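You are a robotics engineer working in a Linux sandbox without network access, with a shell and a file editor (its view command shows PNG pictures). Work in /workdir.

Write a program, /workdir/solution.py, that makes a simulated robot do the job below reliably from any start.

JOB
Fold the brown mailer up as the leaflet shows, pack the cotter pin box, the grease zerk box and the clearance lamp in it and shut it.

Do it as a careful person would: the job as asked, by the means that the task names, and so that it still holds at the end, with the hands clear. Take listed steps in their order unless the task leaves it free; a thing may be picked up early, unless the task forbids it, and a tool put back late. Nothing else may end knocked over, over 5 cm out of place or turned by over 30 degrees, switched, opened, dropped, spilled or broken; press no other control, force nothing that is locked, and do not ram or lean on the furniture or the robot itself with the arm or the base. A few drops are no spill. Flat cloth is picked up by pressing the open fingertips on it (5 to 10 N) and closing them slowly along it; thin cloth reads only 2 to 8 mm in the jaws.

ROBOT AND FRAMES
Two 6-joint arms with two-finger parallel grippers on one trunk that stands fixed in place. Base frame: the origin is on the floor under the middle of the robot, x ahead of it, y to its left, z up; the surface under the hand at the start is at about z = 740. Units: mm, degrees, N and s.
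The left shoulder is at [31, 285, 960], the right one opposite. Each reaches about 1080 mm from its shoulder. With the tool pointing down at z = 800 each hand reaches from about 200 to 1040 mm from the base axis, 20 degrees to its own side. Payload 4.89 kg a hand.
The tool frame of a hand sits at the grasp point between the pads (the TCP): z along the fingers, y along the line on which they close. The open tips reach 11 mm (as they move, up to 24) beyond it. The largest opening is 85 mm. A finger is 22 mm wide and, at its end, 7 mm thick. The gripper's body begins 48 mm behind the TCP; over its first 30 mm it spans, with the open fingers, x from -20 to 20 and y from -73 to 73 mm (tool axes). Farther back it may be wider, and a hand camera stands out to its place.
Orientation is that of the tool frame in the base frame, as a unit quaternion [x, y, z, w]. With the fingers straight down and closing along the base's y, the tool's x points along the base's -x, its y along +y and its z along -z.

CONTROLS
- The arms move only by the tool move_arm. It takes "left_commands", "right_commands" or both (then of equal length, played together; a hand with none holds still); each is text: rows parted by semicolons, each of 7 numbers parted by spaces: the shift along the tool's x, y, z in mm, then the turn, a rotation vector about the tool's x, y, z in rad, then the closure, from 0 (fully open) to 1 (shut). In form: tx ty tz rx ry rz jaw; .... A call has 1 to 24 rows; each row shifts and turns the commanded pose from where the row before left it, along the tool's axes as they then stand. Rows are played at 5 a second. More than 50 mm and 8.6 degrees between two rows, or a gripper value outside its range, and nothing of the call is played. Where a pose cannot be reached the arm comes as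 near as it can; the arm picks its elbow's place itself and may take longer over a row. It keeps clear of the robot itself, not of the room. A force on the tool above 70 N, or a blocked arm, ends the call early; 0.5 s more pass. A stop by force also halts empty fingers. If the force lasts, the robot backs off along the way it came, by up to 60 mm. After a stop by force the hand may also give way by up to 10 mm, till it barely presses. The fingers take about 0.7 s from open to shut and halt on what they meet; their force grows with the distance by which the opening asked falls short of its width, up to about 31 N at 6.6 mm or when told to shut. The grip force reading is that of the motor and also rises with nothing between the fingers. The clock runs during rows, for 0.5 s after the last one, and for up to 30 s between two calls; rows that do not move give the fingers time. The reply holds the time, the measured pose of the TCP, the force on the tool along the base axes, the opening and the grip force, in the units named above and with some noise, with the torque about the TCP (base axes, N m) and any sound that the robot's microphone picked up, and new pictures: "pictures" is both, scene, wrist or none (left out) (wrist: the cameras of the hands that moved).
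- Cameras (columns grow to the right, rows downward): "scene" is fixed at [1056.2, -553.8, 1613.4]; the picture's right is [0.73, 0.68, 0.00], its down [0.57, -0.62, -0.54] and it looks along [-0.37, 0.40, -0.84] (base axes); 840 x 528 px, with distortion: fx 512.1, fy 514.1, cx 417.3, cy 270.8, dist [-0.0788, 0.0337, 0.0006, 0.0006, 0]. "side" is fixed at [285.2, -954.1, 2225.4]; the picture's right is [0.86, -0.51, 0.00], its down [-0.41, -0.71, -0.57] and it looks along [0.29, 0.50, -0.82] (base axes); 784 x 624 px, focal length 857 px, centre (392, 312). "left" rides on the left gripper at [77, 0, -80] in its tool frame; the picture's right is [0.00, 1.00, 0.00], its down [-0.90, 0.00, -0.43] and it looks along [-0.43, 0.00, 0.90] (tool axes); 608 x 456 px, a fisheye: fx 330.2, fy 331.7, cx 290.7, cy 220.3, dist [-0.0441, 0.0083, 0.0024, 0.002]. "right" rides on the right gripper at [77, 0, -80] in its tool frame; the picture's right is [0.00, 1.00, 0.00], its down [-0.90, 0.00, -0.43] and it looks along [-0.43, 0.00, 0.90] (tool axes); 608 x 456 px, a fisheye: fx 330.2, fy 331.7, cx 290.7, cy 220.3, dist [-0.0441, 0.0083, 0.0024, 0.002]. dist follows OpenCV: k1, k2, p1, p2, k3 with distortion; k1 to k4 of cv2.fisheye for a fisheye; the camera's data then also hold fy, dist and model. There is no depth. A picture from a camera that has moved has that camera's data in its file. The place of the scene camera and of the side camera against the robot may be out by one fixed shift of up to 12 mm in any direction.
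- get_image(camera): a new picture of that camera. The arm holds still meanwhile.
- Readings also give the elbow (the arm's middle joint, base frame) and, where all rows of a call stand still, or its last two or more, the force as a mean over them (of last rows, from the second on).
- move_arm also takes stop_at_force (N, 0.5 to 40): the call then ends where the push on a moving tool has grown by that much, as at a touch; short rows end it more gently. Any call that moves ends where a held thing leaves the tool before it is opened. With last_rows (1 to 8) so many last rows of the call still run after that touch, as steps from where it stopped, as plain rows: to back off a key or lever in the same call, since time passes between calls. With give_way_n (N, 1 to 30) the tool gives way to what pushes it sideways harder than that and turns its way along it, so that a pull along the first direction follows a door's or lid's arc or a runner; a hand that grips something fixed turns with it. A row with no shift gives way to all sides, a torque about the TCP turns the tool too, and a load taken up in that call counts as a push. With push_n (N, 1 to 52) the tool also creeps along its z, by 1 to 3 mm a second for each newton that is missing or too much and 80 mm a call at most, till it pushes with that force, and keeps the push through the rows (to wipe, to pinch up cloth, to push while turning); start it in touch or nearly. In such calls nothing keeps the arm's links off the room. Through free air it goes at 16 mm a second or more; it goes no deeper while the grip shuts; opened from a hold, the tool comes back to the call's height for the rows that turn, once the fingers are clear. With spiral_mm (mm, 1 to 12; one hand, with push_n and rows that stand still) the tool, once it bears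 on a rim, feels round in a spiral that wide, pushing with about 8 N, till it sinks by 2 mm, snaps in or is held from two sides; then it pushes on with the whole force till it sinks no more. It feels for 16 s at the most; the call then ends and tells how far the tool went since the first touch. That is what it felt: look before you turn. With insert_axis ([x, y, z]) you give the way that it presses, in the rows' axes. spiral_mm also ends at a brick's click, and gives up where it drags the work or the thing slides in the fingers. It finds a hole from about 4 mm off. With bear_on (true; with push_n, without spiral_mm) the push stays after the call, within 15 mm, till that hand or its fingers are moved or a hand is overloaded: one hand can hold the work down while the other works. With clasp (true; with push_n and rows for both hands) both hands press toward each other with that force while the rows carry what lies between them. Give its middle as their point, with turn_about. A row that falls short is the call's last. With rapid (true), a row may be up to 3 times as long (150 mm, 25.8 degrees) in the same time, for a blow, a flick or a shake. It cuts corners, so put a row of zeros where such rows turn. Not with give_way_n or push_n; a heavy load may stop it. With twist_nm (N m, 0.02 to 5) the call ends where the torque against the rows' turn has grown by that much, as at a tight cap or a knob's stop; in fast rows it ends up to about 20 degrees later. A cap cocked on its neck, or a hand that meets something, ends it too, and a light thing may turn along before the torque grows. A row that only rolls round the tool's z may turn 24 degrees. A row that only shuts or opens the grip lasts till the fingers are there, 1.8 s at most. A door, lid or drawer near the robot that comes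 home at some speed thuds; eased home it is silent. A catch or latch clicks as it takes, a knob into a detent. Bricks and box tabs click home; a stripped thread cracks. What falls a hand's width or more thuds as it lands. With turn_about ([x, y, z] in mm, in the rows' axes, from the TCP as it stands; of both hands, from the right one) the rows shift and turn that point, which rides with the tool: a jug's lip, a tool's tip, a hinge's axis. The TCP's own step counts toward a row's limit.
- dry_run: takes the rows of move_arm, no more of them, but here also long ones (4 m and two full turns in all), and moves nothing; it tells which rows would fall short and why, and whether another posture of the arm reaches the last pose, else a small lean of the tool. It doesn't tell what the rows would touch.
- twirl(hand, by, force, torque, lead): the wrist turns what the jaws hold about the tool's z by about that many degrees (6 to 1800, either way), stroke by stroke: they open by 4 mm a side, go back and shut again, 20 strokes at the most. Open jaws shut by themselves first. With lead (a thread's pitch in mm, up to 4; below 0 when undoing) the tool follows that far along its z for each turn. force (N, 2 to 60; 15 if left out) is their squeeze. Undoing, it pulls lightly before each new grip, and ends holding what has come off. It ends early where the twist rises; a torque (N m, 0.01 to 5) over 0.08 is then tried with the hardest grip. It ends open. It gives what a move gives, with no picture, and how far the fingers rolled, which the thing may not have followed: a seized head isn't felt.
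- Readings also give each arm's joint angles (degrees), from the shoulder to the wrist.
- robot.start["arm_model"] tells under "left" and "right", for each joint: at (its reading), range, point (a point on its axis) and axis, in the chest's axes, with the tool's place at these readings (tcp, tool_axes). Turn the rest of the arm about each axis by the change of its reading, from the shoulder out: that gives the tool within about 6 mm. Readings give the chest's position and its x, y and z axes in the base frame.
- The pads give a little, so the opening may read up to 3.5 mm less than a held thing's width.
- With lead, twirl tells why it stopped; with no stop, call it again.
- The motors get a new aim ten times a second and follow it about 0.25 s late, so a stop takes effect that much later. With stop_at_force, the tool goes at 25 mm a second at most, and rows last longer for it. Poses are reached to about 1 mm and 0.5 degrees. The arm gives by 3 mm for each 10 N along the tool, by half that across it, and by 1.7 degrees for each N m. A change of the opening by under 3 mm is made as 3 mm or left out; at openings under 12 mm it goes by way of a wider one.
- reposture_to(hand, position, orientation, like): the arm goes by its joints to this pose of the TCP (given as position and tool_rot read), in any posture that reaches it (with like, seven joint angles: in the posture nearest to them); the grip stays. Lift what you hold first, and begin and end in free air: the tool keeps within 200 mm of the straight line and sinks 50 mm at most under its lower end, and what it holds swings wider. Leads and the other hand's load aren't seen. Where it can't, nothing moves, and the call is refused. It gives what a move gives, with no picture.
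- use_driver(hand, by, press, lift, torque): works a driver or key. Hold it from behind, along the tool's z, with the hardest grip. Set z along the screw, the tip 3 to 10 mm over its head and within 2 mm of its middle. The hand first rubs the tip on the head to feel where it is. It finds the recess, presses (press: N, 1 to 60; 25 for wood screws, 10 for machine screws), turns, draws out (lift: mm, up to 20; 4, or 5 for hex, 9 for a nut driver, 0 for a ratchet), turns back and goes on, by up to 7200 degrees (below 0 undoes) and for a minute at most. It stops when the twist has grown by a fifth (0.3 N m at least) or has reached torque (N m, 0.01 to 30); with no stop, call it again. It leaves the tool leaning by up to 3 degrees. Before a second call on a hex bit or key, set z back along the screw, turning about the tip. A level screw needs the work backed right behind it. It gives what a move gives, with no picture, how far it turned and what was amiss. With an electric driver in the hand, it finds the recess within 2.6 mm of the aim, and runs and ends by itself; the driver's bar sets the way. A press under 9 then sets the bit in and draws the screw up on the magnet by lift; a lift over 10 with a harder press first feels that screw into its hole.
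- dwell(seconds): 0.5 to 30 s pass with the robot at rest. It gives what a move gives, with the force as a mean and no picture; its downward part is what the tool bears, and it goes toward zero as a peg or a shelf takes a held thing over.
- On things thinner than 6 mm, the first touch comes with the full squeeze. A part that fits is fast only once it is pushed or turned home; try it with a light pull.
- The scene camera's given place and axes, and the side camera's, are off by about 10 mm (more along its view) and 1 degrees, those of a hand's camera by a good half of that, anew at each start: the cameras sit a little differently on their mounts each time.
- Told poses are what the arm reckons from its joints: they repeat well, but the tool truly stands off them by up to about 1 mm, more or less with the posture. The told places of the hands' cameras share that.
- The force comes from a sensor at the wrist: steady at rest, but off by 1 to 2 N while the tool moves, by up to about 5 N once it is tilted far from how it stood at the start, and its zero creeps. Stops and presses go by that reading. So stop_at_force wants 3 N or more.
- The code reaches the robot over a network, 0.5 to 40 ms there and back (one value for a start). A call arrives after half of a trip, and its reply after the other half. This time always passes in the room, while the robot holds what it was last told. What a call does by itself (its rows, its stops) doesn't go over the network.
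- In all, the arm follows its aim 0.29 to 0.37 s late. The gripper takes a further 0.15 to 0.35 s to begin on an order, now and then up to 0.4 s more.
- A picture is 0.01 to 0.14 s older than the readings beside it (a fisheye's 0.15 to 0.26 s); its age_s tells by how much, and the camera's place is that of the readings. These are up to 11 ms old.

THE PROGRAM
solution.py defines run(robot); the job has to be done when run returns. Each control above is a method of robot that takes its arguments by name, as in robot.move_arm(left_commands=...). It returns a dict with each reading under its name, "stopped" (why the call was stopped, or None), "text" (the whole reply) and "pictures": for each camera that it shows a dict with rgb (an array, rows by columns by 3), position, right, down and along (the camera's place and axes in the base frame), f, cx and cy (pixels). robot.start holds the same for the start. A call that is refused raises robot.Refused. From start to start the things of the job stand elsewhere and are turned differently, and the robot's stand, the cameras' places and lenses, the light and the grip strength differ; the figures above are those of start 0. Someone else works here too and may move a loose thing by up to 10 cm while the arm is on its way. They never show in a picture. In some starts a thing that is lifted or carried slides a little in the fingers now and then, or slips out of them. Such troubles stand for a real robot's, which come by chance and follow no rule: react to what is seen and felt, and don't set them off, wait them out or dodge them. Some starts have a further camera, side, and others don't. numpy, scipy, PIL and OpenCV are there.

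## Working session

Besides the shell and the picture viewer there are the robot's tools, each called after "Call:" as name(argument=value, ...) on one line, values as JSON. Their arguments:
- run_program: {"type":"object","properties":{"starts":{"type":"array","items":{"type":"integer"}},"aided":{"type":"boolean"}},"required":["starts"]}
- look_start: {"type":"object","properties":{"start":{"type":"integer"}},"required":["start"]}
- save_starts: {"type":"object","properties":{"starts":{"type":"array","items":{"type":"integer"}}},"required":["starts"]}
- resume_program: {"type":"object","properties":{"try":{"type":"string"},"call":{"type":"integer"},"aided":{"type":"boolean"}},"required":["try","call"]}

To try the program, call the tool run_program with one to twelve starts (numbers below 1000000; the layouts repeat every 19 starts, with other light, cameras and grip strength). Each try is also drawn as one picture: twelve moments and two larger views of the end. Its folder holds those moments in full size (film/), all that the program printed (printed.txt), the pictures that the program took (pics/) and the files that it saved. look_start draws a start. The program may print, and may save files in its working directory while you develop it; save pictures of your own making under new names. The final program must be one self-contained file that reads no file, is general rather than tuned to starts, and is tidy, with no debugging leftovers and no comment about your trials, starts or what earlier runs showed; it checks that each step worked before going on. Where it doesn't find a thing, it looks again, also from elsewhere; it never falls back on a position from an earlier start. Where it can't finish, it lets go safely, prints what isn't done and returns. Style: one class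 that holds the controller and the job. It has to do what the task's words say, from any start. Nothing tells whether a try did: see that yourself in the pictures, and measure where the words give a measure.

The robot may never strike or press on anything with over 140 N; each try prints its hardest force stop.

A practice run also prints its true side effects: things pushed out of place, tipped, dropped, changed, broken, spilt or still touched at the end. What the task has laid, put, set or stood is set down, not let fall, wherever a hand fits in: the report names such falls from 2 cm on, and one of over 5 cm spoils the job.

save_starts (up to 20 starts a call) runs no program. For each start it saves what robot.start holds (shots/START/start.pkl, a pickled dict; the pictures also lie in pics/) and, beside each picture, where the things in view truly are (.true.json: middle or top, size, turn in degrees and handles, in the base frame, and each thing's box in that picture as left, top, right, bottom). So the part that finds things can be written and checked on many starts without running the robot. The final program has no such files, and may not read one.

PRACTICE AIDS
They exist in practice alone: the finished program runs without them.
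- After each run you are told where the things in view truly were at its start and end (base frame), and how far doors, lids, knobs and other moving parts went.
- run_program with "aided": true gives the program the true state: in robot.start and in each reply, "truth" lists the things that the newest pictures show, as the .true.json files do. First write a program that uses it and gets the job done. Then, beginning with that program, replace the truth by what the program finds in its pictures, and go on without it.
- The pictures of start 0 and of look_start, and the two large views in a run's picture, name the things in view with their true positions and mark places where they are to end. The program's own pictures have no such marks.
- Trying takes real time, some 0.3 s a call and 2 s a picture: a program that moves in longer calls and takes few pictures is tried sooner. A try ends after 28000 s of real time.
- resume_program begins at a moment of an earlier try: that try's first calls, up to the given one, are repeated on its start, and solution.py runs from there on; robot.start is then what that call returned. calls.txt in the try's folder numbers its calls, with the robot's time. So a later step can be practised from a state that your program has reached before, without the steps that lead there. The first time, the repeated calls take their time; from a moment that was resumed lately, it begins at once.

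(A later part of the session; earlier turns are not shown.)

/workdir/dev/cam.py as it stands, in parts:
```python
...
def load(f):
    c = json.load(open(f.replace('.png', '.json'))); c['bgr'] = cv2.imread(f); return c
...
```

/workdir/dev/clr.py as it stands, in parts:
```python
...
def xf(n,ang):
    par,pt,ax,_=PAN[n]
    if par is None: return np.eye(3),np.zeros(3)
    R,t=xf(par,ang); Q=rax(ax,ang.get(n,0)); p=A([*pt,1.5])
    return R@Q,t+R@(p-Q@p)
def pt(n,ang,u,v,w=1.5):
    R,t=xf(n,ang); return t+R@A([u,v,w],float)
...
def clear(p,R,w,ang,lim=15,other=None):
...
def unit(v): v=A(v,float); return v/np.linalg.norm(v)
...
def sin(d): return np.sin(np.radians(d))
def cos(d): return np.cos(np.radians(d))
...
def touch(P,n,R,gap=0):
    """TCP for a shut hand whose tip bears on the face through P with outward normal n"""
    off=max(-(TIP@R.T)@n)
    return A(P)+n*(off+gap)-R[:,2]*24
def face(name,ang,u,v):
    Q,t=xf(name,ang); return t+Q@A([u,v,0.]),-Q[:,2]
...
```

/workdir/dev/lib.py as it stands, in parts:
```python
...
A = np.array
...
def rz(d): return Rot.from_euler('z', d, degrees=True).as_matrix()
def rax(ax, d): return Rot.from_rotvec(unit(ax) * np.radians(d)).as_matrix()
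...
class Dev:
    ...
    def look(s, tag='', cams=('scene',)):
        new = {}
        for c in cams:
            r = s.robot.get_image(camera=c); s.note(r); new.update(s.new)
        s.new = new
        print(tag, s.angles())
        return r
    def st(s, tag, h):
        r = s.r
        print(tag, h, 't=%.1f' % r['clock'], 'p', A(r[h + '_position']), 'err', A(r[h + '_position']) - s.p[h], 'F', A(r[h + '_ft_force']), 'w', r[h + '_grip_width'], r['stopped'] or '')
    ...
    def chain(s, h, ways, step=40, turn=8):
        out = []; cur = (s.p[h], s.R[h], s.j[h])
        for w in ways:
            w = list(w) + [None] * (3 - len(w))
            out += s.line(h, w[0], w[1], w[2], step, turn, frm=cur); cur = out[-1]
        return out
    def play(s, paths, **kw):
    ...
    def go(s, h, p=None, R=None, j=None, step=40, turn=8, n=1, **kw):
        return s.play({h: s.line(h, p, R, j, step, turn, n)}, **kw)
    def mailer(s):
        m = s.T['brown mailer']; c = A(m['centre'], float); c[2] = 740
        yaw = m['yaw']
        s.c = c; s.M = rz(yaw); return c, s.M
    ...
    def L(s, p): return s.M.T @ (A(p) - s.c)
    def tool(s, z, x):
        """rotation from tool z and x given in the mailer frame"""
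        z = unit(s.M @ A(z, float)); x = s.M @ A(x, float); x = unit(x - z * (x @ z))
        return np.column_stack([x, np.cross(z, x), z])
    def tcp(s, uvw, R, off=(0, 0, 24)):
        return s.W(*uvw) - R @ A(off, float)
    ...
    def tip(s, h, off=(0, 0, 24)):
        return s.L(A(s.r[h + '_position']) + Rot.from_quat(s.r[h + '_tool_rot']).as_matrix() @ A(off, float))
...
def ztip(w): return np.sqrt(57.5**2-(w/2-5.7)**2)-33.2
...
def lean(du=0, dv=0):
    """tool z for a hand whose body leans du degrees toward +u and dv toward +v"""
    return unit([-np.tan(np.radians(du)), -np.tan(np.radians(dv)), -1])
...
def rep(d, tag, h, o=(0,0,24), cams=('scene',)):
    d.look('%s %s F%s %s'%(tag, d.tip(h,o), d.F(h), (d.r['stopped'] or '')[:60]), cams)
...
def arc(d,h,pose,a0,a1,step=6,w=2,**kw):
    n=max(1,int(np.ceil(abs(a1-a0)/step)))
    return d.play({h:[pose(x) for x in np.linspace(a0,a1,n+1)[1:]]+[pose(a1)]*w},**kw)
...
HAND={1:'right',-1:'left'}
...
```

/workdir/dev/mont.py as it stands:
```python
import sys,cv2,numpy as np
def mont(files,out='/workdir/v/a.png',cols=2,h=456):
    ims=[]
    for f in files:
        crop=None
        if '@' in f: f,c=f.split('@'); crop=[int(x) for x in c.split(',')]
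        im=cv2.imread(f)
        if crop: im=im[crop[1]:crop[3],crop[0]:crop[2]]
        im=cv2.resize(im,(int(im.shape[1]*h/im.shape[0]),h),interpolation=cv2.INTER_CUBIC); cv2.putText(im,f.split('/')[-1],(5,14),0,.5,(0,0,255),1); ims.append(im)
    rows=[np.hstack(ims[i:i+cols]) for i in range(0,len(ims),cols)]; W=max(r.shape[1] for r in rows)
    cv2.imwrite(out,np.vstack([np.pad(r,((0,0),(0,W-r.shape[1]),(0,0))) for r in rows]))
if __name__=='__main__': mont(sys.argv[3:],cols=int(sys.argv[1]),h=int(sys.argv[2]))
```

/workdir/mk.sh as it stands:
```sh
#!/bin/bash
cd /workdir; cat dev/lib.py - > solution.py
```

View /workdir/start0/pics/000_scene.png

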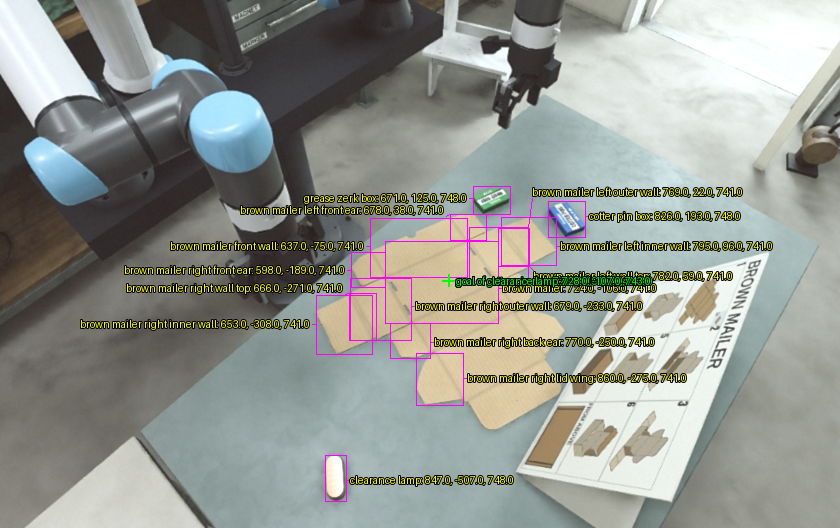

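View /workdir/v/leaf.png

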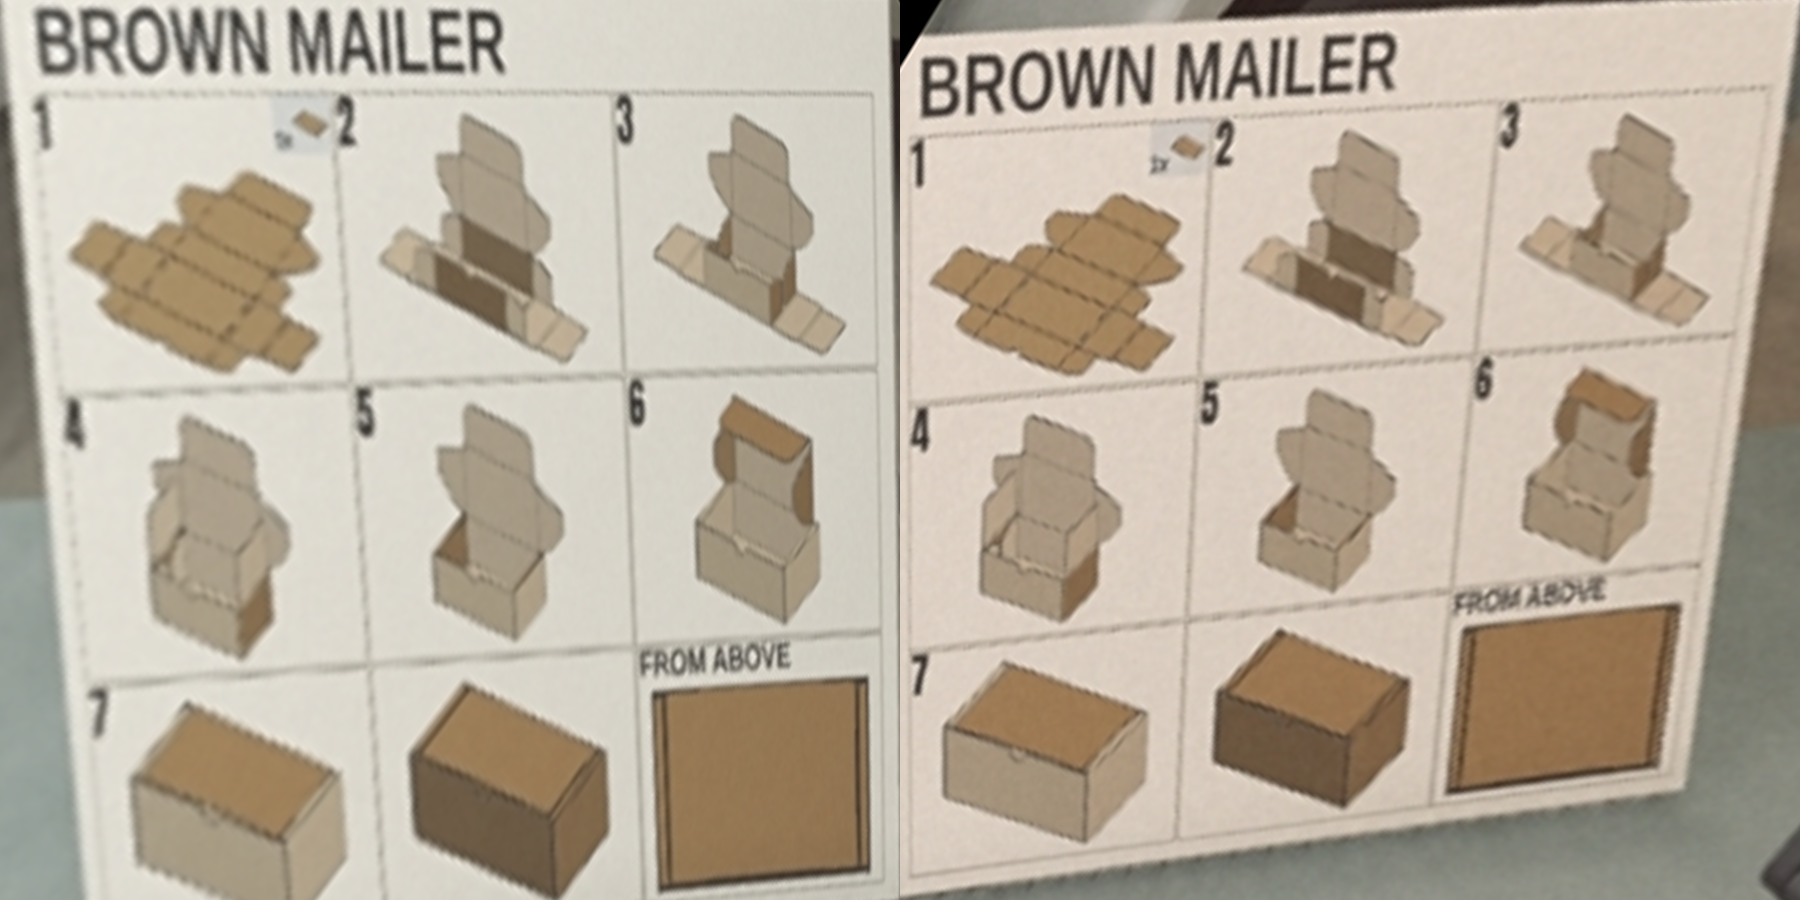

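```bash
cd /workdir; python3 dev/mont.py 2 456 runs/027_start12/pics/300_scene.png runs/027_start12/pics/301_side.png runs/027_start12/pics/302_left.png runs/027_start12/pics/303_right.png
```

```text
(no output)
```

View /workdir/v/a.png

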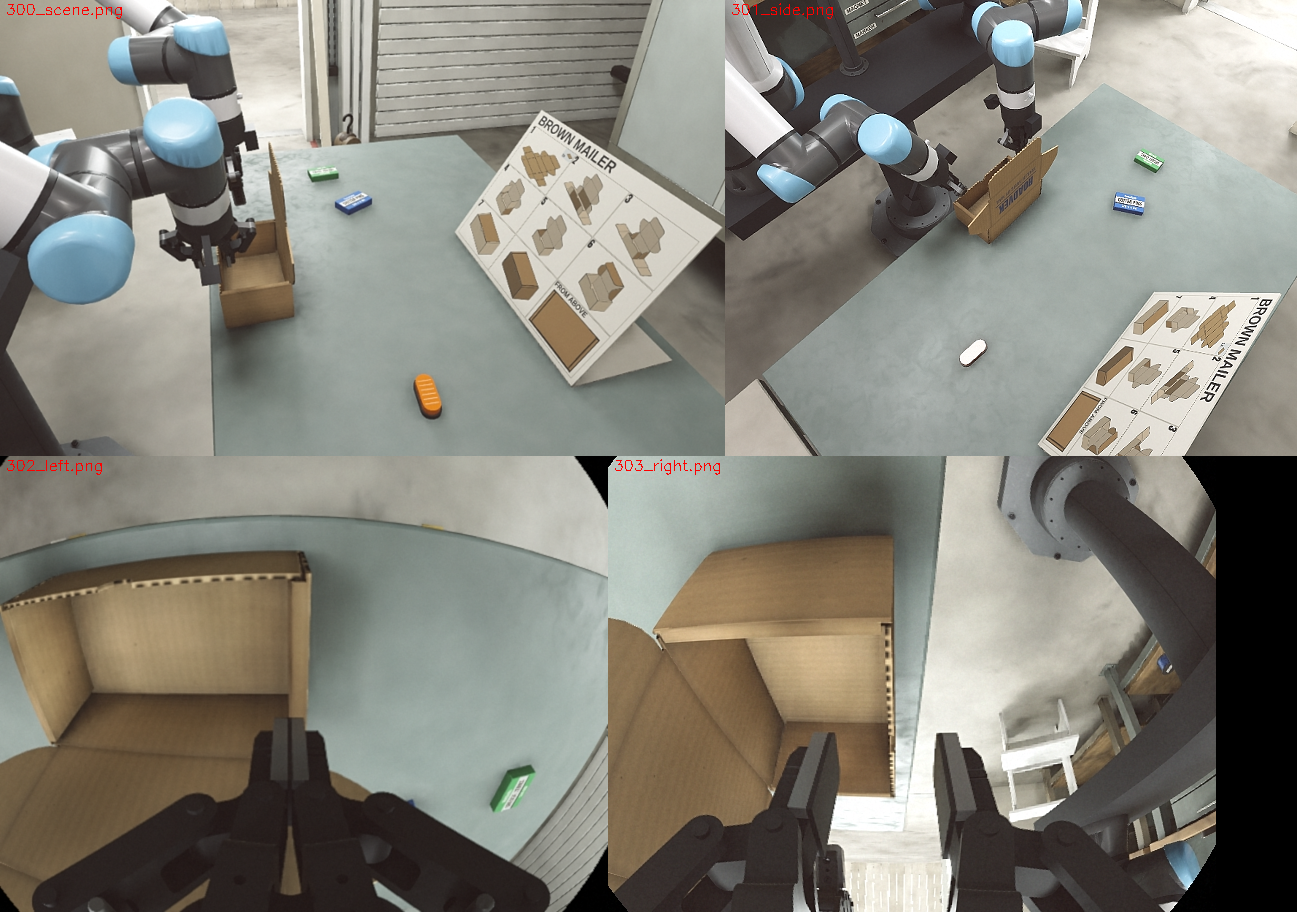

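```bash
cd /workdir; cut -c1-330 runs/028_start12/printed.txt; tail -42 runs/028_start12/calls.txt | cut -c1-220; ls runs/028_start12
```

```text
 lfe=90 rfe=90 lo=90 lt=94 li=85 ro=90 rt=93 ri=86 LID=1 lw=0 rw=1 | [572.0, -40.0, 741.0] yaw -89.0 tilt 0
gripped left t=352.6 p [815.  191.  765.5] err [-0.1 -0.9 -0.3] F [0.1 0.2 0.8] w 46.0 
0.1
over left t=357.0 p [571.8 -26.1 777.4] err [ 0.5 -1.1  0.6] F [-0.3 -0.4 -0.2] w 46.0 
down left t=359.7 p [572.  -26.3 766.9] err [ 0.7 -1.3  0.1] F [-0.2 -0.8  1. ] w 46.0 
[-13.8   4.6   6. ]
 lfe=90 rfe=90 lbe=90 rbe=90 lo=90 lt=94 li=85 ro=90 rt=93 ri=86 lw=1 rw=1 | [572.0, -41.0, 741.0] yaw -89.0 tilt 0
cotter pin box [-207.9  178.7    8. ] 29.0 0
gripped left t=376.8 p [771.5 348.5 766. ] err [-0.9 -1.2 -0.5] F [ 0.  -0.4  0.6] w 43.5 
9.0
   >> ['stopped in row 5 (left hand): the held thing left the tool; the commanded pose is now the measured one']
over left t=378.3 p [754.6 333.  895.1] err [0. 0. 0.] F [ 0.5  0.8 -0.2] w 42.0 stopped in row 5 (left hand): the held thing left the tool; the commanded pose is now the measured one
   off left 5.15933465558374
   off left 6.2201592326714135
   off left 7.372033097127395
   off left 8.59151999391323
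   off left 9.952423311165381
   off left 10.546015855987152
   off left 11.826079158638468
down left t=441.8 p [647.  105.9 813.1] err [0. 0. 0.] F [ 0.4 -0.3  0.2] w 42.0 stopped in row 13 (left hand): the force on the tool changed by as much as was asked; the commanded pose now lies on the row's line, as far along as the tool got
[-144.8   82.    51.6]
   off left 14.786696406065538
   off left 11.861378936568526
 F=90 B=91 rbe=90 lt=94 ro=90 rt=93 ri=86 LID=8 lw=2 rw=1 tuck=1 | [505.0, -175.0, 741.0] yaw -78.0 tilt 0
grease zerk box [-384.4  210.7    8. ] -177.0 0
gripped right t=462.8 p [ 789.7 -355.9  768.5] err [-1.  -1.2  0.5] F [ 1.1 -0.4  2. ] w 30.8 
17.8
   off right 29.235170943057007
over right t=468.6 p [574.3 -39.7 808. ] err [ 3.2  2.3 29. ] F [-2.4 -1.9 61.5] w 30.0 
down right t=469.2 p [574.4 -39.  809.8] err [0. 0. 0.] F [-2.4 -2.6  6.5] w 30.0 stopped in row 1 (right hand): the force on the tool changed by as much as was asked; the commanded pose now lies on the row's line, as far along as the tool got
[-1.3  7.1 46.7]
 lfe=90 lbe=90 rbe=90 lo=90 lt=95 li=85 ro=90 rt=94 ri=86 lw=-1 rw=-1 | [510.0, -56.0, 742.0] yaw -91.0 tilt 0
clearance lamp [-4.  55.1  8. ] 6.0 180
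274 361.4 s move_arm
275 362.3 s move_arm
276 364.4 s move_arm
277 368.2 s move_arm
278 370.7 s move_arm
279 370.8 s get_image
280 370.8 s get_image
281 370.9 s get_image
282 375.1 s move_arm
283 376.8 s move_arm
284 378.3 s move_arm
285 383.8 s move_arm
286 389.3 s move_arm
287 394.8 s move_arm
288 400.2 s move_arm
289 405.7 s move_arm
290 411.2 s move_arm
291 416.7 s move_arm
292 422.2 s move_arm
293 427.6 s move_arm
294 433.1 s move_arm
295 438.6 s move_arm
296 441.8 s move_arm
297 443.5 s move_arm
298 444.4 s move_arm
299 446.5 s move_arm
300 451.9 s move_arm
301 453.6 s move_arm
302 456.1 s move_arm
303 456.1 s get_image
304 456.2 s get_image
305 456.2 s get_image
306 460.3 s move_arm
307 462.8 s move_arm
308 468.6 s move_arm
309 469.2 s move_arm
310 471.4 s move_arm
311 472.3 s move_arm
312 474.6 s move_arm
313 474.6 s get_image
314 474.6 s get_image
315 474.7 s get_image
calls.txt
film
film.png
pics
printed.txt
solution.py
```

```bash
cd /workdir; cat >> dev/lib.py <<'E'
def pack2(d,h,name,u0,u1,sq):
    j=lambda w:1-w/85; z=5; sg=-1 if h=='left' else 1
    RP=d.tool(lean(0,-12),[0,-1,0])
    def where():
        t=d.T[name]; yaw=(t['yaw']+90)%180-90
        return t['size'][1],A([*t['centre'][:2],740.]),rz(yaw-(d.T['brown mailer']['yaw']+90))@RP
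    for attempt in range(3):
        W,c,R=where(); off=A([0,0,ztip(W)])
        d.play({h:d.chain(h,[([*d.p[h][:2],max(d.p[h][2],920)],None,j(W+24)),(c+[0,0,180],R)])})
        for k in range(3):
            d.go(h,c+[0,0,70]-R@off,R); d.look('',(h,)); c0=c; W,c,R=where()
            if np.linalg.norm(c-c0)<3: break
            print('moved',c-c0)
        d.go(h,c+[0,0,z]-R@off,R,step=25)
        d.go(h,j=j(W-sq),n=3); d.st('gripped',h); print(d.r[h+'_finger_force'])
        d.go(h,d.p[h]+[0,0,15],step=8); d.r=d.robot.dwell(seconds=.5); d.st('lifted',h)
        d.mailer()
        d.play({h:d.chain(h,[(d.tcp((200*sg,0,25),RP,off),RP),(d.tcp((170*sg,-10,105),RP,off),),(d.tcp((u0,-6,105),RP,off),),(d.tcp((u0,4,z+3+8),RP,off),)],step=30)}); d.st('over',h)
        if d.r['stopped']: d.look('',(h,'scene','side')); print(d.T[name]); continue
        break
    d.go(h,d.tcp((u0,4,z+3-3),RP,off),step=1,stop_at_force=3); d.st('down',h); print(d.tip(h,off))
    d.go(h,j=j(W+6),n=3); d.go(h,d.p[h]+[0,0,25]); d.look('',(h,)); t=d.T[name]; print(name,d.L(t['centre']),t['yaw'],t['tilt'])
    if u1!=u0:
        k=np.sign(u1); d.go(h,j=1.,n=3)
        d.play({h:d.chain(h,[(d.tcp((u0-k*(W/2+18),4,32),RP),),(d.tcp((u0-k*(W/2+18),4,9),RP),),(d.tcp((u1-k*(W/2+11),4,9),RP),),(d.tcp((u1-k*(W/2+16),4,12),RP),)],step=8)})
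    d.play({h:d.chain(h,[(d.tcp((0,-15,110),RP),)])})
    d.look('',('scene','side',h)); t=d.T[name]; print(name,d.L(t['centre']),t['yaw'],t['tilt'])
    d.go(h,d.tcp((220*sg,-30,150),RP))
E
./mk.sh <<'E'
def run(robot):
    d = Dev(robot); d.look('',('scene','side')); d.mailer()
    d.go('right',d.p['right']+d.M@[170,0,40])
    d.go('left',d.p['left']+d.M@[-100,-20,30])
    pack2(d,'left','cotter pin box',-15,-52,7); pack2(d,'left','grease zerk box',18,52,4.5); pack2(d,'right','clearance lamp',2,2,7)
E
```

```text
(no output)
```

Call:
resume_program(try="027_start12", call=266, aided=true)

```text
start 12: the program crashed; ended at 393 s after 32 calls; force stops 1, the hardest at 74 N; side effects: order fittings is still touched; picture: runs/029_start12/film.png
truly, at the start (base frame, mm): brown mailer middle [646.0, -113.0, 741.0], turned -104.0 degrees; cotter pin box middle [819.0, 194.0, 748.0], turned 29.0 degrees; brown mailer inside top [650.0, -114.0, 743.0], turned -104.0 degrees; grease zerk box middle [777.0, 350.0, 748.0], turned -176.0 degrees; clearance lamp middle [792.0, -350.0, 748.0], turned -95.0 degrees; brown mailer right inner wall middle [596.0, -321.0, 741.0], turned to 0.0 degrees (shut 90.0, open 0.0); brown mailer right wall top middle [605.0, -283.0, 741.0], turned to 0.0 degrees (shut 90.0, open 0.0); brown mailer right front ear middle [529.0, -208.0, 741.0], turned to -0.0 degrees (shut 90.0, open 0.0); brown mailer right outer wall middle [614.0, -244.0, 741.0], turned to -0.0 degrees (shut 90.0, open 0.0); brown mailer right back ear middle [707.0, -251.0, 741.0], turned to 0.0 degrees (shut 90.0, open 0.0); brown mailer front wall middle [556.0, -91.0, 741.0], turned to -0.0 degrees (shut 90.0, open 0.0); brown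 mailer back wall middle [737.0, -135.0, 741.0], turned to -0.0 degrees (shut 90.0, open 0.0); brown mailer right lid wing middle [798.0, -267.0, 741.0], turned to 0.0 degrees (shut 90.0, open 0.0); brown mailer left inner wall middle [697.0, 95.0, 741.0], turned to 0.0 degrees (shut 90.0, open 0.0); brown mailer lid middle [825.0, -157.0, 741.0], turned to -0.0 degrees (shut 90.0, open 0.0); brown mailer left front ear middle [585.0, 25.0, 741.0], turned to -0.0 degrees (shut 90.0, open 0.0)
truly, at the end (base frame, mm): brown mailer middle [521.0, -253.0, 741.0], turned -72.0 degrees; cotter pin box middle [747.0, 171.0, 748.0], turned 29.0 degrees; brown mailer inside top [525.0, -251.0, 743.0], turned -72.0 degrees; grease zerk box middle [526.0, -254.0, 854.0], turned -170.0 degrees; clearance lamp middle [792.0, -350.0, 748.0], turned -95.0 degrees; brown mailer lid middle [572.0, -236.0, 869.0], turned to 0.8 degrees (shut 90.0, open 0.0); brown mailer tuck flap middle [569.0, -237.0, 957.0], turned to 0.9 degrees (shut 90.0, open 0.0); brown mailer right lid wing middle [607.0, -344.0, 869.0], turned to 1.3 degrees (shut 90.0, open 0.0); brown mailer back wall middle [574.0, -235.0, 778.0], turned to 91.0 degrees (shut 90.0, open 0.0); brown mailer right wall top middle [551.0, -343.0, 814.0], turned to 93.0 degrees (shut 90.0, open 0.0); brown mailer front wall middle [467.0, -271.0, 778.0], turned to 90.1 degrees (shut 90.0, open 0.0); brown mailer left wall top middle [491.0, -162.0, 814.0], turned to 94.1 degrees (shut 90.0, open 0.0); brown mailer left lid wing middle [535.0, -128.0, 869.0], turned to 1.1 degrees (shut 90.0, open 0.0); brown mailer right inner wall middle [550.0, -339.0, 778.0], turned to 86.5 degrees (shut 90.0, open 0.0); brown mailer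 left inner wall middle [492.0, -166.0, 778.0], turned to 85.4 degrees (shut 90.0, open 0.0); brown mailer right outer wall middle [552.0, -346.0, 778.0], turned to 89.6 degrees (shut 90.0, open 0.0)
truly, parts that move: brown mailer right inner wall turns from 90 (shut) to 0 (open) degrees: 0 at the start, 0 to 86.5 on the way, 86.5 at the end; brown mailer right wall top turns from 90 (shut) to 0 (open) degrees: 0 at the start, 0 to 93.3 on the way, 93 at the end; brown mailer right front ear turns from 90 (shut) to 0 (open) degrees: -0 at the start, -0 to 89.5 on the way, 89.5 at the end; brown mailer right outer wall turns from 90 (shut) to 0 (open) degrees: -0 at the start, -0 to 89.6 on the way, 89.6 at the end; brown mailer right back ear turns from 90 (shut) to 0 (open) degrees: 0 at the start, 0 to 89.5 on the way, 89.5 at the end; brown mailer front wall turns from 90 (shut) to 0 (open) degrees: -0 at the start, -0 to 90.1 on the way, 90.1 at the end; brown mailer back wall turns from 90 (shut) to 0 (open) degrees: -0 at the start, -0 to 91 on the way, 91 at the end; brown mailer right lid wing turns from 90 (shut) to 0 (open) degrees: 0 at the start, 0 to 1.4 on the way, 1.3 at the end
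 lfe=90 lbe=90 lo=90 lt=94 li=85 ro=90 rt=93 ri=86 LID=1 lw=0 rw=1 | [572.0, -40.0, 741.0] yaw -89.0 tilt 0
 F=90 lbe=90 lo=90 lt=94 li=85 ro=90 rt=93 LID=1 lw=0 rw=1 tuck=1 | [572.0, -40.0, 741.0] yaw -89.0 tilt 0
gripped left t=354.8 p [815.6 191.2 765.4] err [ 0.5 -0.7 -0.4] F [ 0.2  0.1 -0.1] w 41.2 
0.1
lifted left t=356.9 p [815.6 191.  780.3] err [ 0.5 -0.9 -0.5] F [ 0.1 -0.5 -0.9] w 41.2 
over left t=361.8 p [572.2 -25.4 777.7] err [ 0.9 -0.4  0.9] F [-0.4 -0.4  0.2] w 41.2 
down left t=364.6 p [572.7 -25.5 766.1] err [ 1.4 -0.5  0.3] F [0.  0.1 0.1] w 41.2 
[-14.5   5.4   5.3]
 B=91 lfe=90 lbe=90 lo=90 lt=94 li=85 rt=93 LID=2 lw=1 rw=1 tuck=1 | [541.0, -195.0, 741.0] yaw -59.0 tilt 0
cotter pin box [-207.9  178.7    8. ] 29.0 0
 F=90 rfe=90 lbe=90 rbe=90 lt=94 ro=90 rt=93 ri=86 LID=1 lw=1 rw=1 tuck=1 | [521.0, -253.0, 741.0] yaw -72.0 tilt 0
cotter pin box [-207.9  178.7    8. ] 29.0 0
 F=90 B=91 lfe=90 lt=94 li=85 ro=90 rt=93 LID=1 lw=1 rw=1 tuck=1 | [521.0, -253.0, 741.0] yaw -72.0 tilt 0
gripped left t=384.1 p [773.9 351.  767.1] err [ 1.3 -0.   0.6] F [0.3 0.2 2.8] w 47.1 
34.4
lifted left t=386.2 p [773.6 350.7 781.4] err [ 1.  -0.3 -0.1] F [ 0.4 -0.2 -1.2] w 47.1 
   >> ['stops so far: 1, the hardest at 74 N', 'stopped in row 6 (right hand): the force on the tool passed its limit at 74 N (the readings are from after the stop) (hand on the other arm); the commanded pose is now the measured one']
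force stop
```

```bash
cd /workdir; ls runs/029_start12/pics | grep png | tail -12; tail -33 runs/029_start12/calls.txt | tr '\n' ';'; python3 - <<'E'
import json,glob
for s in (0,1,2,12):
    for f in sorted(glob.glob(f'/workdir/shots/{s}/pics/*scene.true.json')):
        T=json.load(open(f))
        T=T if isinstance(T,list) else T.get('things',T)
        for t in T:
            if 'mailer ' not in t['name']: print(s,t)
E
```

```text
311_right.png
312_scene.png
313_side.png
318_left.png
328_left.png
332_scene.png
333_side.png
334_left.png
338_left.png
266 344.6 s get_image;267 344.6 s get_image;268 344.7 s get_image;269 346.5 s move_arm;270 347.8 s move_arm;271 350.3 s move_arm;272 351.6 s move_arm;273 351.6 s get_image;274 352.9 s move_arm;275 354.8 s move_arm;276 355.9 s move_arm;277 356.9 s dwell;278 361.8 s move_arm;279 364.6 s move_arm;280 366.3 s move_arm;281 367.2 s move_arm;282 367.2 s get_image;283 369.3 s move_arm;284 373.2 s move_arm;285 374.5 s move_arm;286 374.5 s get_image;287 374.6 s get_image;288 374.6 s get_image;289 376.5 s move_arm;290 379.0 s move_arm;291 380.3 s move_arm;292 380.3 s get_image;293 381.6 s move_arm;294 384.1 s move_arm;295 385.2 s move_arm;296 386.2 s dwell;297 391.7 s move_arm;298 393.3 s move_arm;0 {'name': 'brown mailer', 'centre': [724.0, -106.0, 741.0], 'size': [196.0, 113.0, 3.0], 'yaw': -109.0, 'tilt': 0, 'foot_top_z': [740.0, 743.0], 'box': [385, 241, 498, 323]}
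0 {'name': 'cotter pin box', 'centre': [826.0, 193.0, 748.0], 'size': [75.0, 48.0, 17.0], 'yaw': 156.0, 'tilt': 0, 'foot_top_z': [740.0, 757.0], 'box': [548, 201, 585, 237]}
0 {'name': 'grease zerk box', 'centre': [671.0, 125.0, 748.0], 'size': [70.0, 44.0, 17.0], 'yaw': -108.0, 'tilt': 0, 'foot_top_z': [740.0, 757.0], 'box': [473, 186, 510, 214]}
0 {'name': 'clearance lamp', 'centre': [847.0, -507.0, 748.0], 'size': [70.0, 30.0, 16.0], 'yaw': 140.0, 'tilt': 0, 'foot_top_z': [740.0, 756.0], 'box': [325, 455, 346, 501]}
1 {'name': 'brown mailer', 'centre': [714.0, -47.0, 741.0], 'size': [196.0, 113.0, 3.0], 'yaw': -32.0, 'tilt': 0, 'foot_top_z': [740.0, 743.0], 'box': [405, 225, 511, 300]}
1 {'name': 'cotter pin box', 'centre': [735.0, 398.0, 748.0], 'size': [75.0, 48.0, 17.0], 'yaw': -164.0, 'tilt': 0, 'foot_top_z': [740.0, 757.0], 'box': [326, 422, 383, 460]}
1 {'name': 'grease zerk box', 'centre': [878.0, 323.0, 748.0], 'size': [70.0, 44.0, 17.0], 'yaw': 158.0, 'tilt': 0, 'foot_top_z': [740.0, 757.0], 'box': [270, 351, 319, 396]}
1 {'name': 'clearance lamp', 'centre': [712.0, -295.0, 748.0], 'size': [70.0, 30.0, 16.0], 'yaw': 44.0, 'tilt': 0, 'foot_top_z': [740.0, 756.0], 'box': [475, 185, 502, 201]}
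2 {'name': 'brown mailer', 'centre': [676.0, 27.0, 741.0], 'size': [196.0, 113.0, 3.0], 'yaw': -56.0, 'tilt': 0, 'foot_top_z': [740.0, 743.0], 'box': [358, 295, 441, 349]}
2 {'name': 'cotter pin box', 'centre': [853.0, 310.0, 748.0], 'size': [75.0, 48.0, 17.0], 'yaw': -54.0, 'tilt': 0, 'foot_top_z': [740.0, 757.0], 'box': [339, 189, 374, 210]}
2 {'name': 'grease zerk box', 'centre': [792.0, 478.0, 748.0], 'size': [70.0, 44.0, 17.0], 'yaw': -173.0, 'tilt': 0, 'foot_top_z': [740.0, 757.0], 'box': [273, 169, 302, 199]}
2 {'name': 'clearance lamp', 'centre': [677.0, -259.0, 748.0], 'size': [70.0, 30.0, 16.0], 'yaw': -44.0, 'tilt': 0, 'foot_top_z': [740.0, 756.0], 'box': [523, 393, 563, 415]}
12 {'name': 'brown mailer', 'centre': [646.0, -113.0, 741.0], 'size': [196.0, 113.0, 3.0], 'yaw': -104.0, 'tilt': 0, 'foot_top_z': [740.0, 743.0], 'box': [301, 312, 388, 403]}
12 {'name': 'cotter pin box', 'centre': [819.0, 194.0, 748.0], 'size': [75.0, 48.0, 17.0], 'yaw': 29.0, 'tilt': 0, 'foot_top_z': [740.0, 757.0], 'box': [388, 221, 431, 249]}
12 {'name': 'grease zerk box', 'centre': [777.0, 350.0, 748.0], 'size': [70.0, 44.0, 17.0], 'yaw': -176.0, 'tilt': 0, 'foot_top_z': [740.0, 757.0], 'box': [356, 191, 392, 211]}
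12 {'name': 'clearance lamp', 'centre': [792.0, -350.0, 748.0], 'size': [70.0, 30.0, 16.0], 'yaw': -95.0, 'tilt': 0, 'foot_top_z': [740.0, 756.0], 'box': [479, 433, 512, 486]}
```

View /workdir/runs/029_start12/film.png

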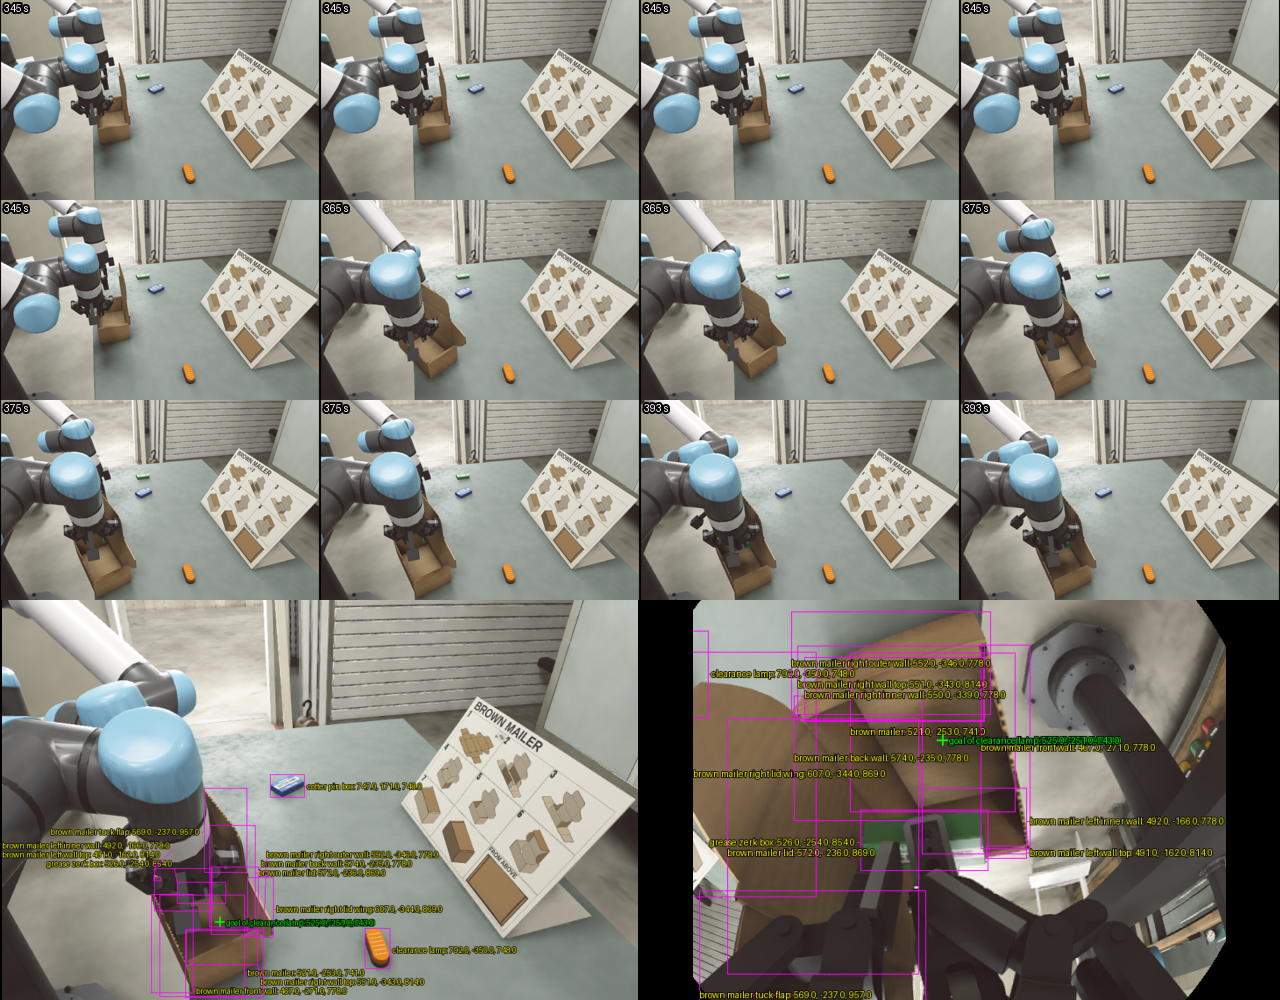

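```bash
cd /workdir; python3 dev/mont.py 2 456 runs/029_start12/pics/318_left.png runs/029_start12/pics/338_left.png
```

```text
(no output)
```

View /workdir/v/a.png

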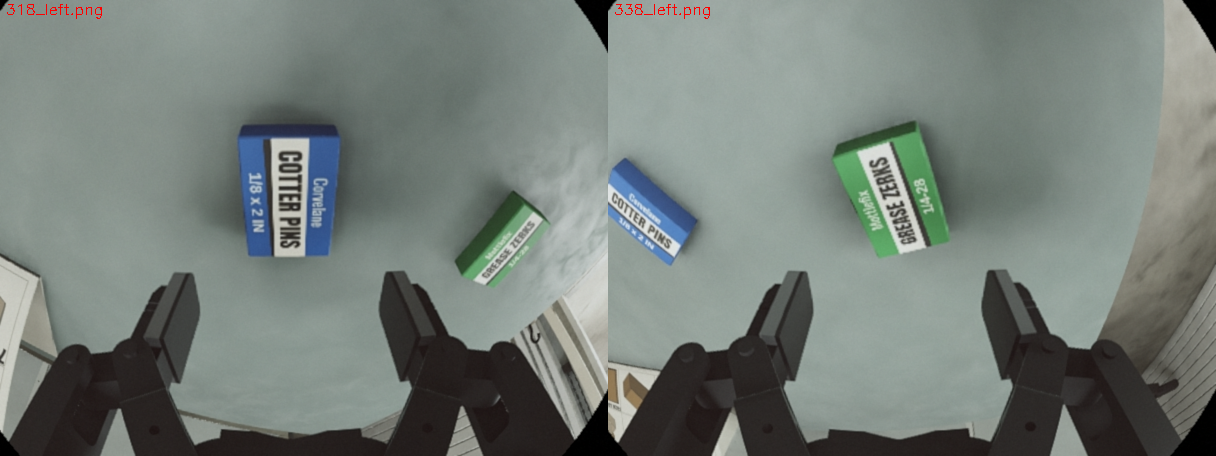

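```bash
cd /workdir/dev; cat > t1.py <<'E'
from clr import *
I=np.interp
base=dict(F=90,B=90,**{n+k:90 for n in 'rl' for k in ('fe','be','o','t','i')})
def holder(s):
    R=tool(lean(-25*s,0),[-s,0,0]); return A([-38*s,-56.5,36])-R[:,2]*24,R,3
def wing(s,a,l):
    ang=dict(base,LID=l); n_='rw' if s>0 else 'lw'; ang[n_]=a
    P,n=face(n_,ang,s*(86.8+45),129.5+62)
    az=I(a,[0,90,170],[30,-10,-50]); el=I(a,[0,90,170],[25,20,15])
    R=tool(-A([s*cos(az)*cos(el),sin(az)*cos(el),sin(el)]),[0,0,1])
    return touch(P,n,R),R,ang
for a,l in ((-20,0),(0,0),(30,10),(60,6),(90,0),(120,-6),(150,-10),(170,-12)):
    p,R,ang=wing(1,a,l); ang['tuck']=65; ang['lw']=92
    print(a,p.round(),clear(p,R,0,ang,20,holder(1)),'|',clear(*holder(1),ang,12))
print('flap')
def flap(t,g=22):
    ang=dict(base,tuck=t,lw=92); Q,o=xf('tuck',ang)
    R=Q@tool([-cos(g),-sin(g),0],[0,1,0])
    return o+Q@A([52,239+20,1.5])-R[:,2]*24,R,ang
for t in (0,30,60,90,105,120,130):
    p,R,ang=flap(t); print(t,p.round(),clear(p,R,3,ang,20,holder(1)))
p,R,ang=flap(0); print(clear(p,R,40,ang,30))
p,R,ang=flap(65); print(clear(p,R,30,ang,30))
print('fork')
def fork(l,t,a,b,u=10):
    ang=dict(base,LID=l,tuck=t,lw=92,rw=92)
    PA=face('LID',ang,u,239-a)[0]; PB=face('tuck',ang,u,239+b)[0]
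    y=unit(PB-PA); w=np.linalg.norm(PB-PA); x=A([1.,0,0]); z=np.cross(x,y); 
    R=np.column_stack([x,y,z]); return (PA+PB)/2-z*ztip(w),R,w,ang
for q in ((0,65,25,45),(15,68,35,45),(28,75,45,45),(40,90,45,45),(48,108,45,45),(54,114,45,45),(62,108,45,40),(66,102,45,35)):
    p,R,w,ang=fork(*q); print(q,p.round(),'lean',np.degrees(np.arctan2(-R[1,2],-R[2,2])).round(),'w',w.round(),'tip',pt('tuck',ang,0,305).round(),clear(p,R,w,ang,15,holder(1)),'|',clear(*holder(1),ang,12))
E
python3 t1.py
```

```text
-20 [143.  95. 147.] f-:rw=-0 f+:rw=11 | k+:lw=-1 k-:F=-0 k+:F=-0 f-:F=-0 f+:F=0 body:lw=8 k+:li=12 k+:lt=12
0 [151.  79. 147.] f-:rw=-1 f+:rw=7 | k+:lw=-1 k-:F=-0 k+:F=-0 f-:F=-0 f+:F=0 body:lw=8 k+:li=12 k+:lt=12
30 [150.  36. 142.] f-:rw=-1 f+:rw=4 | k+:lw=-1 body:lw=-1 k-:F=-0 k+:F=-0 f-:F=-0 f+:F=0 body:tuck=3 sbox:tuck=9 k+:li=12 k+:lt=12
60 [137.  16. 141.] f-:rw=-1 f+:rw=2 | k+:lw=-1 k-:F=-0 k+:F=-0 f-:F=-0 f+:F=0 body:lw=1 body:tuck=11 k+:li=12 k+:lt=12
90 [115.   8. 145.] f-:rw=-1 f+:rw=0 | k+:lw=-1 k-:F=-0 k+:F=-0 f-:F=-0 f+:F=0 body:lw=8 k+:li=12 k+:lt=12
120 [ 89.  12. 148.] f+:rw=-1 f-:rw=-0 | k+:lw=-1 k-:F=-0 k+:F=-0 f-:F=-0 f+:F=0 k+:li=12 k+:lt=12
150 [ 68.  26. 147.] f+:rw=-1 f-:rw=2 f+:LID=19 | k-:F=-0 k+:F=-0 f-:F=-0 f+:F=0 k+:lw=0 k+:li=12 k+:lt=12
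170 [ 58.  40. 144.] f+:rw=-1 f-:rw=3 f+:LID=6 f-:LID=11 | k-:F=-0 k+:F=-0 f-:F=-0 f+:F=0 k+:lw=3 k+:li=12 k+:lt=12
flap
0 [ 74.  57. 213.] f+:tuck=-0 f-:tuck=-0 k+:tuck=5 k-:tuck=5 f+:LID=8 f-:LID=8
30 [ 74.  42. 209.] f-:tuck=-0 f+:tuck=-0 k-:tuck=5 k+:tuck=5 f+:LID=8 f-:LID=8
60 [ 74.  31. 198.] f+:tuck=-0 f-:tuck=-0 k+:tuck=5 k-:tuck=5 f-:LID=8 f+:LID=8
90 [ 74.  28. 184.] f+:tuck=-0 f-:tuck=-0 k+:tuck=5 k-:tuck=5 f-:LID=8 f+:LID=8 f-:rw=19
105 [ 74.  28. 176.] f+:tuck=-0 f-:tuck=-0 k-:tuck=5 k+:tuck=5 f-:LID=6 f+:LID=8 k-:rw=12 f-:rw=15 k-:LID=18 sbox:rw=18 f+:rw=19
120 [ 74.  31. 170.] k-:rw=-1 f-:tuck=-0 f+:tuck=-0 f-:LID=2 k-:tuck=5 k+:tuck=5 f+:LID=8 f-:rw=10 k-:LID=11 sbox:rw=14 body:rw=14 cam:ro=17 f+:rw=17 cam:rt=18 cam:F=18 k+:rw=20
130 [ 74.  34. 165.] k-:rw=-1 f-:LID=-1 f-:tuck=-0 f+:tuck=-0 cam:ro=1 cam:rt=1 k-:tuck=5 k+:tuck=5 cam:rfe=5 f-:rw=6 f+:LID=7 cam:ri=8 body:rw=8 k-:LID=8 sbox:rw=11 cam:F=11 f+:rw=16 k+:rw=18
k+:tuck=18 k-:tuck=18 f+:tuck=18 f-:tuck=18 f+:LID=21 f-:LID=21
f+:tuck=13 f-:tuck=13 f-:LID=14 k+:tuck=15 k-:tuck=15 f+:LID=17 f-:rw=23 sbox:rw=26 k-:rw=28 k-:LID=29 k+:LID=30
fork
(0, 65, 25, 45) [ 10.  51. 194.] lean 47.0 w 62.0 tip [  0.  -3. 212.] f-:LID=-0 f+:tuck=0 | k+:lw=-1 k-:F=-0 k+:F=-0 f-:F=-0 f+:F=0 body:lw=8 k+:li=12 k+:lt=12
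(15, 68, 35, 45) [ 10.  21. 181.] lean 36.0 w 68.0 tip [  0. -37. 188.] f+:tuck=-0 f-:LID=0 HANDS=42 | k+:lw=-1 sbox:tuck=-1 body:lw=-1 body:tuck=-1 k-:F=-0 k+:F=-0 f-:F=-0 f+:F=0 k+:li=12 k+:lt=12
(28, 75, 45, 45) [ 10.   1. 161.] lean 25.0 w 73.0 tip [  0. -59. 156.] f-:LID=-0 f+:tuck=0 HANDS=28 | k+:lw=-1 sbox:tuck=-1 body:tuck=-1 body:lw=-1 k-:F=-0 k+:F=-0 f-:F=-0 f+:F=0 k+:li=12 k+:lt=12
(40, 90, 45, 45) [ 10. -15. 145.] lean 5.0 w 66.0 tip [  0. -64. 116.] f-:LID=-0 f+:tuck=-0 HANDS=27 | k+:lw=-1 k+:tuck=-1 k-:tuck=-1 body:tuck=-1 k+:LID=-1 body:lw=-0 k-:F=-0 k+:F=-0 f-:F=-0 f+:F=0 sbox:tuck=4 body:LID=4 k-:lw=11 k+:li=12 k+:lt=12
(48, 108, 45, 45) [ 10. -22. 133.] lean -12.0 w 55.0 tip [  0. -52.  87.] f+:tuck=-0 f-:LID=0 HANDS=11 | k+:tuck=-1 k+:lw=-1 k+:LID=-1 body:tuck=-1 body:LID=-1 body:lw=-1 k-:F=-0 k+:F=-0 f-:F=-0 f+:F=0 k-:tuck=4 f+:tuck=6 sbox:tuck=8 f-:tuck=9 sbox:LID=10 k+:li=12 k+:lt=12 k-:lw=12
(54, 114, 45, 45) [ 10. -26. 124.] lean -21.0 w 52.0 tip [  0. -46.  74.] f+:tuck=-0 f-:LID=0 HANDS=2 | k+:tuck=-1 k+:LID=-1 k+:lw=-1 f+:tuck=-1 body:lw=-1 body:LID=-1 k-:F=-0 k+:F=-0 f-:F=-0 f+:F=0 body:tuck=1 sbox:tuck=7 sbox:LID=7 k-:tuck=10 f-:tuck=11 k+:li=12 k+:lt=12
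(62, 108, 45, 40) [ 10. -32. 115.] lean -22.0 w 53.0 tip [  0. -52.  61.] f-:LID=-0 f+:tuck=-0 HANDS=0 f+:F=8 | k+:LID=-1 k+:tuck=-1 k+:lw=-1 f+:tuck=-1 k-:F=-0 k+:F=-0 f-:F=-0 f+:F=0 f-:tuck=5 k-:tuck=6 body:LID=7 body:lw=7 k+:li=12 k+:lt=12
(66, 102, 45, 35) [ 10. -34. 113.] lean -19.0 w 53.0 tip [  0. -57.  54.] f-:LID=-0 f+:tuck=-0 HANDS=2 f+:F=7 | k+:tuck=-1 f+:tuck=-1 k+:LID=-1 k+:lw=-1 f-:tuck=-1 k-:F=-0 k+:F=-0 f-:F=-0 f+:F=0 k-:tuck=3 k-:LID=11 k+:li=12 k+:lt=12
```

```bash
cd /workdir; cat >> dev/lib.py <<'E'
PAN={'F':(None,(0,-56.5),(-1,0,0)),'B':(None,(0,56.5),(1,0,0)),'LID':('B',(0,129.5),(1,0,0)),'tuck':('LID',(0,239),(1,0,0)),
     'rw':('LID',(86.8,0),(0,-1,0)),'lw':('LID',(-86.8,0),(0,1,0))}
def xf(n,an):
    if n is None: return np.eye(3),np.zeros(3)
    par,pt,ax=PAN[n]; R,t=xf(par,an); Q=rax(ax,an.get(n,0)); p=A([*pt,1.5])
    return R@Q,t+R@(p-Q@p)
def face(name,an,u,v,w=0.):
    Q,t=xf(name,an); return t+Q@A([u,v,w]),-Q[:,2]
def grip_mid(d,s):
    o=HAND[-s]; RL=d.tool(lean(-8*s,0),[-s,0,0])
    d.play({o:d.chain(o,[(d.tcp((-200*s,-75,140),RL),RL,.7),(d.tcp((-24*s,-75,110),RL),),(d.tcp((-21*s,-58,90),RL),),(d.tcp((-14*s,-57,37),RL),)])})
    d.go(o,j=1.,n=2); d.go(o,d.tcp((-14*s,-56.5,36),RL),n=2); rep(d,'grip',o); d.mailer()
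def ungrip_mid(d,s):
    o=HAND[-s]; RL=d.R[o]
    d.go(o,j=.7,n=3); d.play({o:d.chain(o,[(d.tcp((-21*s,-58,90),RL),),(d.tcp((-24*s,-80,115),RL),),(d.tcp((-260*s,-80,150),RL),)])})
def wingstep(d,s,peak=168):
    h=HAND[s]; nm='rw' if s>0 else 'lw'
    def wing(a):
        l=I(a,[0,20,60,90,120,150,170],[0,9,6,0,-6,-10,-11])
        P,n=face(nm,{'B':90,'LID':l,nm:a},s*(86.8+47),129.5+62)
        az=I(a,[0,90,170],[30,-5,-38]); el=I(a,[0,90,170],[25,20,15])
        R=d.tool(-A([s*cos(az)*cos(el),sin(az)*cos(el),sin(el)]),[0,0,1])
        return touch(d,P,n,R),R,1.
    p,R,_=wing(-25)
    d.play({h:d.chain(h,[(d.tcp((260*s,-60,170),R),R,1.),(p+d.M@[90*s,10,20],),(p,)])}); d.st('start',h)
    a0=-25
    for a in (40,90,130,150,peak):
        arc(d,h,wing,a0,a,step=10); rep(d,'wing %d'%a,h,cams=('scene','side')); a0=a
    d.robot.dwell(seconds=3)
    arc(d,h,wing,peak,70,step=10); rep(d,'rest',h,cams=('scene','side',h))
    d.go(h,d.p[h]+d.M@[130*s,0,30])
def flapstep(d,peak=118):
    h='right'; g=25
    def flap(t,j=1.,out=0):
        Q,o=xf('tuck',{'B':90,'tuck':t}); R=d.tool(Q@[-cos(g),-sin(g),0],Q@[0,1,0])
        return d.tcp(o+Q@A([54,239+24,1.5]),R)-R[:,2]*out,R,j
    d.play({h:d.chain(h,[(d.tcp((260,-40,230),flap(0)[1]),flap(0)[1],.55),flap(0,.55,110),flap(0,.55)])}); d.st('start',h)
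    d.go(h,j=1.,n=3); rep(d,'pinch %s'%d.r[h+'_grip_width'],h,cams=('scene','side'))
    a0=0
    for a in (45,90,peak):
        arc(d,h,flap,a0,a,step=7); rep(d,'flap %d w %s'%(a,d.r[h+'_grip_width']),h,cams=('scene','side')); a0=a
    d.robot.dwell(seconds=3)
    arc(d,h,flap,peak,68,step=7); d.go(h,j=.6,n=3); d.go(h,*flap(68,.6,90)); rep(d,'rest',h,cams=('scene','side'))
E
./mk.sh <<'E'
def run(robot):
    d = Dev(robot); d.look('',('scene','side')); d.mailer()
    d.go('left',d.p['left']+d.M@[-160,-40,30])
    d.go('right',d.p['right']+d.M@[120,-10,10])
    grip_mid(d,-1); wingstep(d,-1); ungrip_mid(d,-1)
    grip_mid(d,1); flapstep(d); wingstep(d,1); ungrip_mid(d,1); d.look('',('scene','side','left','right'))
E
```

```text
(no output)
```

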